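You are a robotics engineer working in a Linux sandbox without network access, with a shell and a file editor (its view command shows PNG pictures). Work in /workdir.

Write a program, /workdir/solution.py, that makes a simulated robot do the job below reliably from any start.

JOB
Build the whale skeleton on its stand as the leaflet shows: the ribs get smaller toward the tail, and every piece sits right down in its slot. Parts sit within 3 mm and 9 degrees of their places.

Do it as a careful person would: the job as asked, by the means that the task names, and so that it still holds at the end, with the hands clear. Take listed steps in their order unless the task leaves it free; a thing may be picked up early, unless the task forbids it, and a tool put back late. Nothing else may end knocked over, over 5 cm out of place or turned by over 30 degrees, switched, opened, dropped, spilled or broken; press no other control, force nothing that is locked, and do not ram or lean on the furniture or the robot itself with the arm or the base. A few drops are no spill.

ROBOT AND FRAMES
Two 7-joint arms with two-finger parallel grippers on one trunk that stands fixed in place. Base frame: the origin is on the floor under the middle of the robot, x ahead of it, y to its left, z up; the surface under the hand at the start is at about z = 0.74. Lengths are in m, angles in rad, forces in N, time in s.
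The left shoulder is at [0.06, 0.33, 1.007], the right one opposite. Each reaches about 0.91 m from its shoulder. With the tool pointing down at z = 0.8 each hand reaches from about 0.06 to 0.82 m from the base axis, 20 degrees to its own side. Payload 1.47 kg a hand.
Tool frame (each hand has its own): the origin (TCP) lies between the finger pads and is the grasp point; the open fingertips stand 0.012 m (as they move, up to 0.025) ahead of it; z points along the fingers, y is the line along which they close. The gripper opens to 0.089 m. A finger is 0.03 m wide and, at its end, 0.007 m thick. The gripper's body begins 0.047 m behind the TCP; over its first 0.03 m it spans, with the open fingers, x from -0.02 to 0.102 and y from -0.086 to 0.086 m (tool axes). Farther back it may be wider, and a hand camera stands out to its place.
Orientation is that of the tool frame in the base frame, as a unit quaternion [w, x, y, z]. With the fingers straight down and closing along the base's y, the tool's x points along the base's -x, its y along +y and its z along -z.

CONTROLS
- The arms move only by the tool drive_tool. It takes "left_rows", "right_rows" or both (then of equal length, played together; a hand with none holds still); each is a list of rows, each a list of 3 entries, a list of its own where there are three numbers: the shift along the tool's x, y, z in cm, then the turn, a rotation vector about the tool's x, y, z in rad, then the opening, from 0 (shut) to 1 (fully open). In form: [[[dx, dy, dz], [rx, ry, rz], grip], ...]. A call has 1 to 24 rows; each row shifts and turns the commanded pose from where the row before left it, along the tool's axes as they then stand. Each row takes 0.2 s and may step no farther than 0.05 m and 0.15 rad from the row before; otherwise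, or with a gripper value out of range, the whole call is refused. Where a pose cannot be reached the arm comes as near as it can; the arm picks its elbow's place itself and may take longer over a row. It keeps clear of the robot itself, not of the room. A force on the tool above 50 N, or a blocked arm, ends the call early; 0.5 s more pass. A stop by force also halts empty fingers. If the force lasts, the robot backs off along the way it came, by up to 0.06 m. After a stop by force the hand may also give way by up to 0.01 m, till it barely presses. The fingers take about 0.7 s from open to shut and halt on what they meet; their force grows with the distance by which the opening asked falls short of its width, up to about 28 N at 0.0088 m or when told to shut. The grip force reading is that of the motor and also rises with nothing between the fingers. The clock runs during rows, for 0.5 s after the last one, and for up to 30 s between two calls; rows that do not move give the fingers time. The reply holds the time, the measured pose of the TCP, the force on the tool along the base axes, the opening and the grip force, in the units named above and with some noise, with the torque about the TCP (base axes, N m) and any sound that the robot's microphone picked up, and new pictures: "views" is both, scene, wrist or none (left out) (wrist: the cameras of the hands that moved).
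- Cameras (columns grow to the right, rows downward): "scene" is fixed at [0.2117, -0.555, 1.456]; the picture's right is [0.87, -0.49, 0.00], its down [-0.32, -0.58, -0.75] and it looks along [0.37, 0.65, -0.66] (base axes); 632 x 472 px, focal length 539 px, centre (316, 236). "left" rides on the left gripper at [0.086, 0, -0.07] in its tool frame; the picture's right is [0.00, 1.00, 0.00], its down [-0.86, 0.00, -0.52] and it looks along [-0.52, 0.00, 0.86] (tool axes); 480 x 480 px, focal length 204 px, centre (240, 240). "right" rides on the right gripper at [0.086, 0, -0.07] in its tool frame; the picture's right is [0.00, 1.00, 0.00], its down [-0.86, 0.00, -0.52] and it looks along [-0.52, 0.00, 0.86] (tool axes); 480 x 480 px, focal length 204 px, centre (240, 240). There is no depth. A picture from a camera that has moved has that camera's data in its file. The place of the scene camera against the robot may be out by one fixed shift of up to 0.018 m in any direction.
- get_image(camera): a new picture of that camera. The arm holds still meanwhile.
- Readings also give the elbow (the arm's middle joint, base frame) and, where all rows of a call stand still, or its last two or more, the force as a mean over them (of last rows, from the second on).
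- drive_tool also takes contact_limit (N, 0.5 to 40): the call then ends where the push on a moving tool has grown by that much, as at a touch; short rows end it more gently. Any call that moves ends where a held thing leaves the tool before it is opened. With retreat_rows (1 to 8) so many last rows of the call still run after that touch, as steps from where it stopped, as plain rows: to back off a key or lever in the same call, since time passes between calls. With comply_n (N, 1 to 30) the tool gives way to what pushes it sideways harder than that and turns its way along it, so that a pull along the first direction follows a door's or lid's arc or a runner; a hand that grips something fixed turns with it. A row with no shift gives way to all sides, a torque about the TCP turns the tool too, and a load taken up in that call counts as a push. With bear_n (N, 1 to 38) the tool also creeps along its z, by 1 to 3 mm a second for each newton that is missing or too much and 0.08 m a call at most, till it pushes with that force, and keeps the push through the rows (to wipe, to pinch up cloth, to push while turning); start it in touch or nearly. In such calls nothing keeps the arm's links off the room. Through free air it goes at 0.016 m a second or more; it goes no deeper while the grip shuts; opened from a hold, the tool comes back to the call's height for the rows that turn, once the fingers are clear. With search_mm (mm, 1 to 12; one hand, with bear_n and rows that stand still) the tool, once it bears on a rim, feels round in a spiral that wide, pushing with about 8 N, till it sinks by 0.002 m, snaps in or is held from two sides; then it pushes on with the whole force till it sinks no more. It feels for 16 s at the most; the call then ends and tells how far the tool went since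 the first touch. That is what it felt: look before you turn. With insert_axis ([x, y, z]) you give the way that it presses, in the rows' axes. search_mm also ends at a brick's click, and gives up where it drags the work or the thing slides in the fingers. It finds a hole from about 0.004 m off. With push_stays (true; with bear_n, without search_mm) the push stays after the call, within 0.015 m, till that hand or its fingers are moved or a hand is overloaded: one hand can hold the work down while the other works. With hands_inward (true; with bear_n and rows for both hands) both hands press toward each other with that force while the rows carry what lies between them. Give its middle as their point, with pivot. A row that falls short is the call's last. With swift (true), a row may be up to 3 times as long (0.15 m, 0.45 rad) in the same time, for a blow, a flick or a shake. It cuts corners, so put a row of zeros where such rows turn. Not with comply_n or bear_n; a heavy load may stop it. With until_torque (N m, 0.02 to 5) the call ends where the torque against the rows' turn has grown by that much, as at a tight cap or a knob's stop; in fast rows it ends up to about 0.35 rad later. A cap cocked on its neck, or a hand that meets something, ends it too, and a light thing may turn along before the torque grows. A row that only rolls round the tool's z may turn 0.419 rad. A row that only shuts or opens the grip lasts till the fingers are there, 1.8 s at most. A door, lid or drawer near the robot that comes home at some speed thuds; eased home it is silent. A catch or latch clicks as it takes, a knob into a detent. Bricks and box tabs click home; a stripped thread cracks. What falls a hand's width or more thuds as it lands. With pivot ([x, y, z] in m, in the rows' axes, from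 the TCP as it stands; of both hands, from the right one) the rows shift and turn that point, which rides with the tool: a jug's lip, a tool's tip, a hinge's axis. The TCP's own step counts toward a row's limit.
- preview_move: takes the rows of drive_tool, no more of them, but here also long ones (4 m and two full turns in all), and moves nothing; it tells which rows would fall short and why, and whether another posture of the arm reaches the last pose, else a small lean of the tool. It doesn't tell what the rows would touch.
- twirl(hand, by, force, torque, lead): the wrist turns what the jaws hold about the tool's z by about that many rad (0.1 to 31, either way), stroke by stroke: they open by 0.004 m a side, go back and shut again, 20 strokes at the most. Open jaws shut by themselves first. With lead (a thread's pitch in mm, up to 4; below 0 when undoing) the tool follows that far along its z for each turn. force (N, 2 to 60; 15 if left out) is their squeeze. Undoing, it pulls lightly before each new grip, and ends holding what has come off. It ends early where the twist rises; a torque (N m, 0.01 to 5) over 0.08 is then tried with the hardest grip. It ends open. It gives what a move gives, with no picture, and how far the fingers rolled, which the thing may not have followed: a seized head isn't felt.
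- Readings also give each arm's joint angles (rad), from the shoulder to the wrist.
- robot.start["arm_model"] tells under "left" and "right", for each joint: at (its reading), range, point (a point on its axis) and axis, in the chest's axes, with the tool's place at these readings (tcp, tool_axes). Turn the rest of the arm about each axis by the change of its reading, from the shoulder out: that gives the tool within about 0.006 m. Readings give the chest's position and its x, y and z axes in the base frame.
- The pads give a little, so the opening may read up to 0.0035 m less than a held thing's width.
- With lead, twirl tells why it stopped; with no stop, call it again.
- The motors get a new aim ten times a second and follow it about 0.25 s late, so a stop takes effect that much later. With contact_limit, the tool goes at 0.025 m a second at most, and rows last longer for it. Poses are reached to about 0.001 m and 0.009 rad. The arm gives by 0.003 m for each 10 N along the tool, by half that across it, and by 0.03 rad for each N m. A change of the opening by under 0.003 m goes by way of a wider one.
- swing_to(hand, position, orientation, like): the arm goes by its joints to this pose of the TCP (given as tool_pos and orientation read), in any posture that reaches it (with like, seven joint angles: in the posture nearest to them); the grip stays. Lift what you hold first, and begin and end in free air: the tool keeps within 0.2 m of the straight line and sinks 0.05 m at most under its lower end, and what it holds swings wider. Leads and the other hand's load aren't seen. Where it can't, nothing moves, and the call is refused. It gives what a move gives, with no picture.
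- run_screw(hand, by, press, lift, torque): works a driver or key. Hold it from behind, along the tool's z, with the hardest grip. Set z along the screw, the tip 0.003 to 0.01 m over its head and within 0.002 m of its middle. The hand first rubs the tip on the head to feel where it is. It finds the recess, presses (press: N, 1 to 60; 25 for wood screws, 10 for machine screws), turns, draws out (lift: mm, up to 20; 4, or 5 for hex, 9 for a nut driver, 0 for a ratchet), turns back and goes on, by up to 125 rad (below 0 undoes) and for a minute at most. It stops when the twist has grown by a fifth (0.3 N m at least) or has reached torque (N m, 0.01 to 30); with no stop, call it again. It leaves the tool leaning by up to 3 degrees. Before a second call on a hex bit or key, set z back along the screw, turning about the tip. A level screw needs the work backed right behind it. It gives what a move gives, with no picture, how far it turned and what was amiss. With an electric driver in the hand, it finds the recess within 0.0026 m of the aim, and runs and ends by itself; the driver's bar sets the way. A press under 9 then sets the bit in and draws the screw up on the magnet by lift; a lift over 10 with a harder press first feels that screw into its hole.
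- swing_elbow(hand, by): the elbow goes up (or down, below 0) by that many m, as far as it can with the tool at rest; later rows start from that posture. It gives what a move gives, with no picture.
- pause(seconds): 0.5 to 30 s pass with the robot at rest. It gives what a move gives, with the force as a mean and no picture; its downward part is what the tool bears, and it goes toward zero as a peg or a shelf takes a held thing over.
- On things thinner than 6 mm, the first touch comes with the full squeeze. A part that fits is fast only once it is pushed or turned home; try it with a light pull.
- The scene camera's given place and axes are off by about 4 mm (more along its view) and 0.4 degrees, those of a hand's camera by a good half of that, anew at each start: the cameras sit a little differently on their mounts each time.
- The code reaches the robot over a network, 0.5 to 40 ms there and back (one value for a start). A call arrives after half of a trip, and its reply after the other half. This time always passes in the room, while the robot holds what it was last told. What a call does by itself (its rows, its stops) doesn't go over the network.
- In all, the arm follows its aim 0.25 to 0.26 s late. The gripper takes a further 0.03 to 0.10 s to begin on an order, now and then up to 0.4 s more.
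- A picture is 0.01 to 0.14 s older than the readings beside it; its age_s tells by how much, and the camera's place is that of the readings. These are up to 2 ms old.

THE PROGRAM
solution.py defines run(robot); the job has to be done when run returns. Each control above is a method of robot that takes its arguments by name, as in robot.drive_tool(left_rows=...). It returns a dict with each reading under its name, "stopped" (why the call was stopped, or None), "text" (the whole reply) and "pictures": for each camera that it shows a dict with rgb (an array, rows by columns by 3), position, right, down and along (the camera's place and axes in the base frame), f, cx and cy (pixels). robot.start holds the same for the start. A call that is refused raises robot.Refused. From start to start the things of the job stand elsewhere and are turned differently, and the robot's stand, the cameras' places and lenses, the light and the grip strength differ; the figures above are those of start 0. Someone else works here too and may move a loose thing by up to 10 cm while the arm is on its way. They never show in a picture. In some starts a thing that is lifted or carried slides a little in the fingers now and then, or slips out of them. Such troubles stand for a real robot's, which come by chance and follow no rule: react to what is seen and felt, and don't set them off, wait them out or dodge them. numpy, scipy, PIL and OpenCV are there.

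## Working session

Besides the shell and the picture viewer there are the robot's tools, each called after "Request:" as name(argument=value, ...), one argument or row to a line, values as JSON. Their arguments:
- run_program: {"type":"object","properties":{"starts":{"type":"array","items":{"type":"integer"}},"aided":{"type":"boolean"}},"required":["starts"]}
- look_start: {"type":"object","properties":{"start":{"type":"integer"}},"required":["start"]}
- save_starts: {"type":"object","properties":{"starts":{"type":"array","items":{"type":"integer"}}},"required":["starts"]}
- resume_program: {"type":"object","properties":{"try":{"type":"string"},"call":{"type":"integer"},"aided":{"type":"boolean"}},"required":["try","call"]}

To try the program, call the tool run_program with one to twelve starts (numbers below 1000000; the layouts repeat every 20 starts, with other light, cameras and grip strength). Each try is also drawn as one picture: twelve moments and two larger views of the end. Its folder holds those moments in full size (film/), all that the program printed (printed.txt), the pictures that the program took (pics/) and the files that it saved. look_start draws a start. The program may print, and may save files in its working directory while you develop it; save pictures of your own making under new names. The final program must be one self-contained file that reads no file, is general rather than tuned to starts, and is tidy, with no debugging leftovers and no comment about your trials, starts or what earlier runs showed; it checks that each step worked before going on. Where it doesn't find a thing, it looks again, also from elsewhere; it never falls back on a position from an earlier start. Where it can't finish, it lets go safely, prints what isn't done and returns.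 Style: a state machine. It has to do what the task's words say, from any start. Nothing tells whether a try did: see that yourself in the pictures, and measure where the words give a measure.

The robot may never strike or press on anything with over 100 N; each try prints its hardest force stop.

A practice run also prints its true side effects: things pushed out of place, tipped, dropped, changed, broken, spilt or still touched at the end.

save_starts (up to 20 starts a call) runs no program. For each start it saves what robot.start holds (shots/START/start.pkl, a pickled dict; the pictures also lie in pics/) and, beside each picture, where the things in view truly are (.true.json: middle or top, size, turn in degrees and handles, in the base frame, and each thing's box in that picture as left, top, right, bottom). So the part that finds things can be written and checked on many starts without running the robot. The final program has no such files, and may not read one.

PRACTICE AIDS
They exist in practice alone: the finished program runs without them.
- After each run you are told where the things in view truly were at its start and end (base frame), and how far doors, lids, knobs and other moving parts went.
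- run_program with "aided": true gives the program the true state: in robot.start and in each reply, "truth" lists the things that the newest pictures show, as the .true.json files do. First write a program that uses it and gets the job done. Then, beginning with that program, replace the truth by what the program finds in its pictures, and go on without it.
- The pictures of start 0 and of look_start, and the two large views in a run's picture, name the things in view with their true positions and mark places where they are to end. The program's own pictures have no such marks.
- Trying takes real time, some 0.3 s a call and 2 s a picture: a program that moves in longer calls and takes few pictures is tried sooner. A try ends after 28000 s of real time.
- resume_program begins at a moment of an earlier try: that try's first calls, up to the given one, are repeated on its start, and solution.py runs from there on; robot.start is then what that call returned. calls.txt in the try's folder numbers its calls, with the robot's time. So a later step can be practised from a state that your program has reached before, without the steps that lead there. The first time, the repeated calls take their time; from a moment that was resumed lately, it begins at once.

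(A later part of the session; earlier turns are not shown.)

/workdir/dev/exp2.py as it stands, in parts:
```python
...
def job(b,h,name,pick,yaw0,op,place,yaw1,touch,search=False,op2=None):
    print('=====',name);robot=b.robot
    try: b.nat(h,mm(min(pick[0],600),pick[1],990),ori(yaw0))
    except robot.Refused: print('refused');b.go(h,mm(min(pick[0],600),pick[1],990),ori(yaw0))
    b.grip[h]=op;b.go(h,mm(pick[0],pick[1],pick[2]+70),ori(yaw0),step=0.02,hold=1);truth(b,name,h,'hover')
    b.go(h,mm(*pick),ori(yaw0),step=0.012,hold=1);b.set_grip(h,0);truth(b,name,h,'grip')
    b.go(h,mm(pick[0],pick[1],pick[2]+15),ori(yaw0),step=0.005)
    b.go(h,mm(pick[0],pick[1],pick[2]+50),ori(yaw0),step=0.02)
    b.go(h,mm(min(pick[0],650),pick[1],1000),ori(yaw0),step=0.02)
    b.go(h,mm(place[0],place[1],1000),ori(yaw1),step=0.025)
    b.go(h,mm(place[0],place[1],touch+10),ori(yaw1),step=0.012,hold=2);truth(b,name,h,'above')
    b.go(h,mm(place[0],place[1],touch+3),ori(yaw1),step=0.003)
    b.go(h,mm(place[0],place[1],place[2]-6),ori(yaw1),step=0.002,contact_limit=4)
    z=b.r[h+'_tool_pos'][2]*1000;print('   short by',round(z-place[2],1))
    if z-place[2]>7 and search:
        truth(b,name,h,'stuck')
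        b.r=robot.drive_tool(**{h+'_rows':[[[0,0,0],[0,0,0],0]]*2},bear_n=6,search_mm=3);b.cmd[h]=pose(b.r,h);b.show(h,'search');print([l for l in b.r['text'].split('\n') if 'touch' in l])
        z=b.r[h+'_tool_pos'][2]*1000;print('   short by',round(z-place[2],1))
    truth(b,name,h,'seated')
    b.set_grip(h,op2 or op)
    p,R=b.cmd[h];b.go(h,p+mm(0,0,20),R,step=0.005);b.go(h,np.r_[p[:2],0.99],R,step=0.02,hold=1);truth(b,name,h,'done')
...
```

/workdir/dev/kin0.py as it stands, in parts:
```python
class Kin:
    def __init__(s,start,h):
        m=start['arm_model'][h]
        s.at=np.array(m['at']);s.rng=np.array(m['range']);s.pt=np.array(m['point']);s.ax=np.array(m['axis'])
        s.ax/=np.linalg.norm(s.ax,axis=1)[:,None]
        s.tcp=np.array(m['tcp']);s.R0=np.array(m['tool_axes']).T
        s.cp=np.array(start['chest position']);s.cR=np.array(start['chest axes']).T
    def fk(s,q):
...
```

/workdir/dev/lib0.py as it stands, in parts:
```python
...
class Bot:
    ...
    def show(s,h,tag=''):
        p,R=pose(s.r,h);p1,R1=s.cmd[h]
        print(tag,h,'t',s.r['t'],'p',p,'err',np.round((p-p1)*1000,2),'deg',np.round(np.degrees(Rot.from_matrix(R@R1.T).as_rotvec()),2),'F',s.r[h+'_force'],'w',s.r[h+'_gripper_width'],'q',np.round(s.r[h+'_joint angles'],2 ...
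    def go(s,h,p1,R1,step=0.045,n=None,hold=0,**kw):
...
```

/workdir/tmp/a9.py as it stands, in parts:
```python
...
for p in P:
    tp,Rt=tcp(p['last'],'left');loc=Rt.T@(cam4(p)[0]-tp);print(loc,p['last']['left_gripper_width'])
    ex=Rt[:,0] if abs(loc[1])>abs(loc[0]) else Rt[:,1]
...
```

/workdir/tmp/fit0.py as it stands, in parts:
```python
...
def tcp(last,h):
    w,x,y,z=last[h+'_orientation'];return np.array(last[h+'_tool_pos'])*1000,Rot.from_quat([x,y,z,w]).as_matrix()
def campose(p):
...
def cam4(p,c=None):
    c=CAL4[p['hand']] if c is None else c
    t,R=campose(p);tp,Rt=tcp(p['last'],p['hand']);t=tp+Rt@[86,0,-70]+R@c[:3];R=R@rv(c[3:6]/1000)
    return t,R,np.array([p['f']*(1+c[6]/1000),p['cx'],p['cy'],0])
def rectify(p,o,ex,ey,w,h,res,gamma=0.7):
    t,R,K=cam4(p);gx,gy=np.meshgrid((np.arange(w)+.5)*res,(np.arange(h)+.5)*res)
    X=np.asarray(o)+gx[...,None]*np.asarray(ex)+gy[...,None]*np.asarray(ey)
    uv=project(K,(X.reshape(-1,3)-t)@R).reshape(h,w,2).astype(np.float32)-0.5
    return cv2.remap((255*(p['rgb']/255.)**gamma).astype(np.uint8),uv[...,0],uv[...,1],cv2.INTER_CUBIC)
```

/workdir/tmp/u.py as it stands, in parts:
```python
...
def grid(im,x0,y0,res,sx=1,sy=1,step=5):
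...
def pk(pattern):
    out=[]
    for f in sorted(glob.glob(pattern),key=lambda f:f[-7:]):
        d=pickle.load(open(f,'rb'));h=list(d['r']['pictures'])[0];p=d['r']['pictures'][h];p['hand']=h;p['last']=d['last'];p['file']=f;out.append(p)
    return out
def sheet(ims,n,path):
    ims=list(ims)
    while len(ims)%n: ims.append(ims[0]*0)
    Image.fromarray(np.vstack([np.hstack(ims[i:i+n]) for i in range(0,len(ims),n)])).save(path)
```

View /workdir/tmp/a.png

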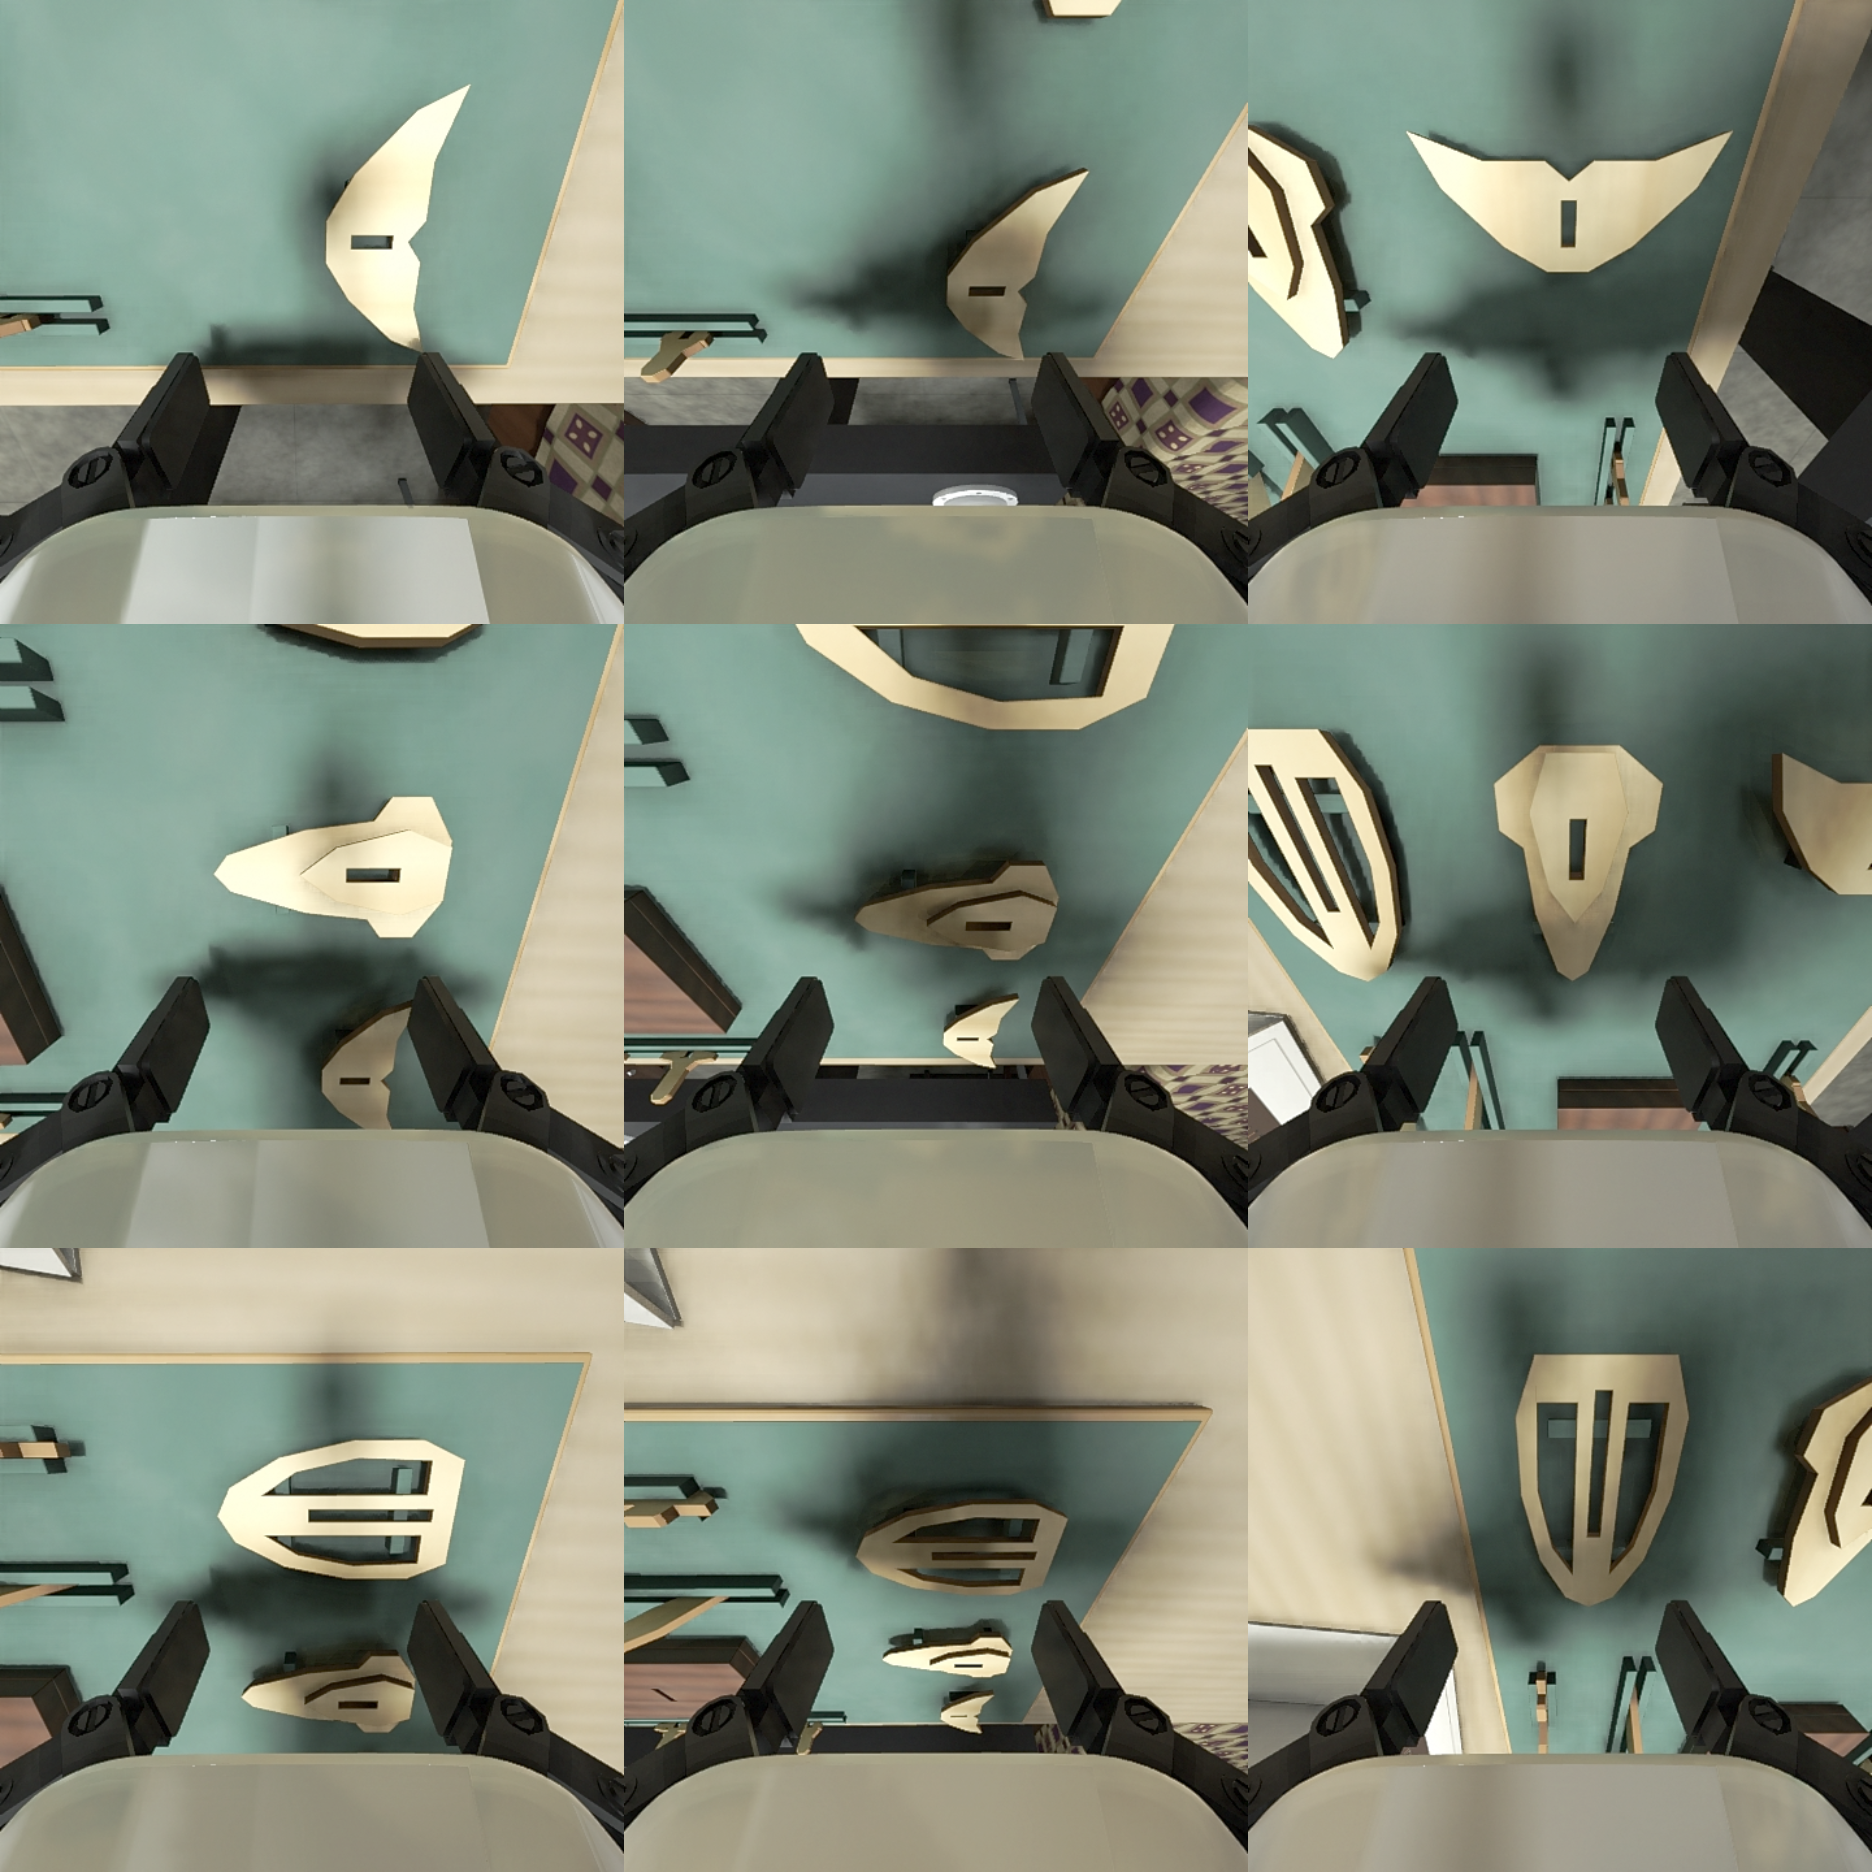

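```bash
cd /workdir; df -h . | tail -1; ls runs/011_start4/pics | head -8; cat runs/011_start4/pics/001*.json | head -30; mkdir -p src; cat > src/a_head.py <<'EOF'
"""Builds the whale skeleton on its stand.

Lengths are in mm, angles in degrees unless a name says otherwise, and poses are 4 x 4 matrices.
"""
import itertools

import cv2
import numpy as np
from scipy.spatial.transform import Rotation

EOF
cat > src/b_geom.py <<'EOF'

# ---------------------------------------------------------------- poses

UP = np.array([0.0, 0.0, 1.0])


def frame(origin=(0, 0, 0), axes=np.eye(3)):
    pose = np.eye(4)
    pose[:3, :3] = axes
    pose[:3, 3] = origin
    return pose


def shift(x=0.0, y=0.0, z=0.0):
    return frame((x, y, z))


def turn(axis, degrees):
    return frame(axes=Rotation.from_euler(axis, degrees, degrees=True).as_matrix())


def invert(pose):
    return frame(-pose[:3, :3].T @ pose[:3, 3], pose[:3, :3].T)


def transform(pose, points):
    return points @ pose[:3, :3].T + pose[:3, 3]


def unit(vectors):
    return vectors / np.maximum(np.linalg.norm(vectors, axis=-1, keepdims=True), 1e-12)


def nudged(pose, step):
    """The pose shifted by step[:3] and turned by step[3:] (rad) along its own axes."""
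    return pose @ frame(step[:3], Rotation.from_rotvec(step[3:]).as_matrix())


def offset(start, end):
    """The step that nudges start to end."""
    relative = invert(start) @ end
    return np.r_[relative[:3, 3], Rotation.from_matrix(relative[:3, :3]).as_rotvec()]


def apart(start, end):
    """Distance and angle between two poses."""
    step = offset(start, end)
    return np.linalg.norm(step[:3]), np.degrees(np.linalg.norm(step[3:]))


def raised(pose, height):
    return shift(z=height) @ pose


def subdivide(poses, length, angle):
    """The poses after the first, with more in between so that no step exceeds length or angle."""
    steps = []
    for start, end in zip(poses, poses[1:]):
        distance, degrees = apart(start, end)
        count = max(1, int(np.ceil(max(distance / length, degrees / angle) - 1e-6)))
        steps += [nudged(start, offset(start, end) * k / count) for k in range(1, count + 1)]
    return steps


def pointing_down(position, yaw):
    """A tool pose with the fingers down and the camera toward the compass angle yaw."""
    return frame(position) @ turn('z', yaw) @ turn('x', 180)

EOF
cat > src/e_arm.py <<'EOF'

# ---------------------------------------------------------------- arms

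class Chain:
    """The kinematics of one arm, for many postures at once."""

    ELBOW_STRAIGHT = 0.47  # rad; the controller stretches the arm no farther
    JOINT_MARGIN = 0.08

    def __init__(self, start, side):
        model = start['arm_model'][side]
        self.chest = frame(np.array(start['chest position']) * 1000, np.array(start['chest axes']).T)
        self.rest = np.array(model['at'])
        self.points = np.array(model['point']) * 1000
        self.axes = unit(np.array(model['axis']))
        self.tool = frame(np.array(model['tcp']) * 1000, np.array(model['tool_axes']).T)
        self.low, self.high = (np.array(model['range']) + [self.JOINT_MARGIN, -self.JOINT_MARGIN]).T
        self.low[3] = self.ELBOW_STRAIGHT
        self.shoulder = transform(self.chest, self.points[0])

    def forward(self, postures):
        """Tool poses, and a point and the direction of each joint's axis."""
        count = len(postures)
        link = np.tile(self.chest, (count, 1, 1))
        points, axes = np.empty((2, count, 7, 3))
        for k, (point, axis) in enumerate(zip(self.points, self.axes)):
            points[:, k] = link[:, :3, :3] @ point + link[:, :3, 3]
            axes[:, k] = link[:, :3, :3] @ axis
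            angle = (postures[:, k] - self.rest[k])[:, None, None]
            cross = np.cross(np.eye(3), axis)
            joint = np.tile(np.eye(4), (count, 1, 1))
            joint[:, :3, :3] += np.sin(angle) * cross + (1 - np.cos(angle)) * (cross @ cross)
            joint[:, :3, 3] = point - joint[:, :3, :3] @ point
            link = link @ joint
        return link @ self.tool, points, axes

    def solve(self, poses):
        """Elbow-up postures for the poses, and which of them are reached."""
        poses = np.asarray(poses)
        wrist = poses[:, :3, 3] - 200 * poses[:, :3, 2] - self.shoulder
        postures = np.tile([0, 0.3, 0, 1.7, 0, 1.1, 0], (len(poses), 1))
        postures[:, 0] = np.arctan2(wrist[:, 1], wrist[:, 0]) * np.sign(self.axes[0, 2])
        for count in range(30):
            tool, points, axes = self.forward(postures)
            twist = Rotation.from_matrix(poses[:, :3, :3] @ tool[:, :3, :3].swapaxes(1, 2)).as_rotvec()
            if count == 0:
                postures[:, 6] = np.sum(twist * axes[:, 6], axis=1)
                continue
            error = np.c_[(poses[:, :3, 3] - tool[:, :3, 3]) / 300, twist, -0.05 * postures[:, 2] * (count < 24)]
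            if count > 8 and np.abs(error[:, :6]).max() < 2e-4:
                break
            jacobian = np.zeros((len(poses), 7, 7))
            jacobian[:, :3] = np.cross(axes, tool[:, None, :3, 3] - points).swapaxes(1, 2) / 300
            jacobian[:, 3:6] = axes.swapaxes(1, 2)
            jacobian[:, 6, 2] = 0.05
            normal = jacobian.swapaxes(1, 2) @ jacobian + 2e-4 * np.eye(7)
            step = np.linalg.solve(normal, jacobian.swapaxes(1, 2) @ error[..., None])[..., 0]
            postures += step / np.maximum(1, np.abs(step).max(axis=1, keepdims=True) / 0.4)
            postures[:, 6] = (postures[:, 6] + np.pi) % (2 * np.pi) - np.pi
            postures[:, :6] = np.clip(postures[:, :6], self.low[:6], self.high[:6])
        reached = (np.abs(error[:, :6]).max(axis=1) < 2e-3) & (np.abs(postures[:, 6]) < self.high[6])
        return postures, reached

    def can_follow(self, poses):
        """Whether the arm goes through all poses without a change of posture."""
        postures, reached = self.solve(poses)
        return reached.all() and np.abs(np.diff(postures, axis=0)).max(initial=0) < 1.0


class Setback(Exception):
    """A step did not work; the machine goes on in the state named."""

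    def __init__(self, state, reason):
        super().__init__(reason)
        self.state = state


class Arm:
    """One arm with its gripper and camera."""

    FULL_OPENING = 89.0
    MAX_ROWS = 24

    def __init__(self, robot, side):
        self.robot, self.side = robot, side
        self.chain = Chain(robot.start, side)
        self.mount = np.zeros(7)
        self.read(robot.start)
        self.aim = self.pose
        self.opening = self.FULL_OPENING

    def read(self, reply):
        w, x, y, z = reply[self.side + '_orientation']
        axes = Rotation.from_quat([x, y, z, w]).as_matrix()
        self.pose = frame(np.array(reply[self.side + '_tool_pos']) * 1000, axes)
        self.width = reply[self.side + '_gripper_width'] * 1000
        self.posture = np.array(reply[self.side + '_joint angles'])

    def drive(self, poses, **options):
        """One call with a row for each pose. Tells how it ended: done, touch, lost or blocked."""
        rows = []
        for start, end in zip([self.aim] + poses, poses):
            step = offset(start, end)
            rows.append([(step[:3] / 10).tolist(), step[3:].tolist(), self.opening / self.FULL_OPENING])
        reply = self.robot.drive_tool(**{self.side + '_rows': rows}, **options)
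        self.read(reply)
        stop = reply['stopped'] or ''
        if 'as much as was asked' in stop:
            line = [self.aim] + subdivide([self.aim] + poses, 0.2, 0.5)
            self.aim = min(line, key=lambda pose: sum(apart(pose, self.pose)))
            return 'touch'
        if not stop and 'out of reach' not in reply['text'] and max(apart(poses[-1], self.pose)) < 6:
            self.aim = poses[-1]
            return 'done'
        self.aim = self.pose
        return 'lost' if 'left the tool' in stop else 'blocked'

    def follow(self, poses, step=25, **options):
        """Goes through the poses in straight lines, by at most step a row."""
        rows = subdivide([self.aim] + list(poses), step, 7.5)
        rows.append(rows[-1])
        for first in range(0, len(rows), self.MAX_ROWS):
            ending = self.drive(rows[first:first + self.MAX_ROWS], **options)
            if ending != 'done':
                return ending
        return 'done'

    def set_opening(self, opening):
        self.opening = float(np.clip(opening, 0, self.FULL_OPENING))
        return self.drive([self.aim])

    def swing(self, pose):
        """Goes by the joints to the elbow-up posture for the pose, if the controller finds a way."""
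        x, y, z, w = Rotation.from_matrix(pose[:3, :3]).as_quat()
        posture = self.chain.solve([pose])[0][0]
        try:
            reply = self.robot.swing_to(hand=self.side, position=(pose[:3, 3] / 1000).tolist(),
                                        orientation=[w, x, y, z], like=posture.tolist())
        except self.robot.Refused:
            return False
        self.read(reply)
        arrived = not reply['stopped'] and max(apart(pose, self.pose)) < 8
        self.aim = pose if arrived else self.pose
        return arrived

EOF
grep -n "out of reach" -r runs/*/printed.txt | head -3; grep -n "Refused\|refused" -r runs/*/printed.txt | head
```

```text
/dev/vda        252G  1.9G   80G   3% /
049_left.json
049_left.png
052_left.json
052_left.png
060_left.json
060_left.png
063_left.json
063_left.png
runs/007_start4/printed.txt:45:refused it found no way there; nothing moved
runs/010_start4/printed.txt:254:    raise Refused(got["refused"])
runs/010_start4/printed.txt:255:Refused: it found no way there; nothing moved
runs/011_start4/printed.txt:242:    raise Refused(got["refused"])
runs/011_start4/printed.txt:243:Refused: it found no way there; nothing movedcat: 'runs/011_start4/pics/001*.json': No such file or directory
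```

```bash
cd /workdir/tmp; python -c "
from fit0 import *
from u import grid
P=pk('/workdir/runs/007_start4/rack_*.pkl')
print([np.round(cam4(p)[0]) for p in P])
ims=[]
for i,(x,y) in ((0,(400,420)),(1,(400,420)),(3,(560,220)),(5,(380,220))):
    im=rectify(P[i],(x,y,759),(1,0,0),(0,-1,0),700,700,0.3);ims.append(grid(im,x,y,0.3,1,-1,10))
sheet(ims,2,'a.png')
"
```

```text
[array([570., 130., 930.]), array([571., 171., 930.]), array([500., 310., 929.]), array([580., 309., 929.]), array([659., 310., 929.]), array([510., 121., 880.]), array([650., 200., 929.])]
```

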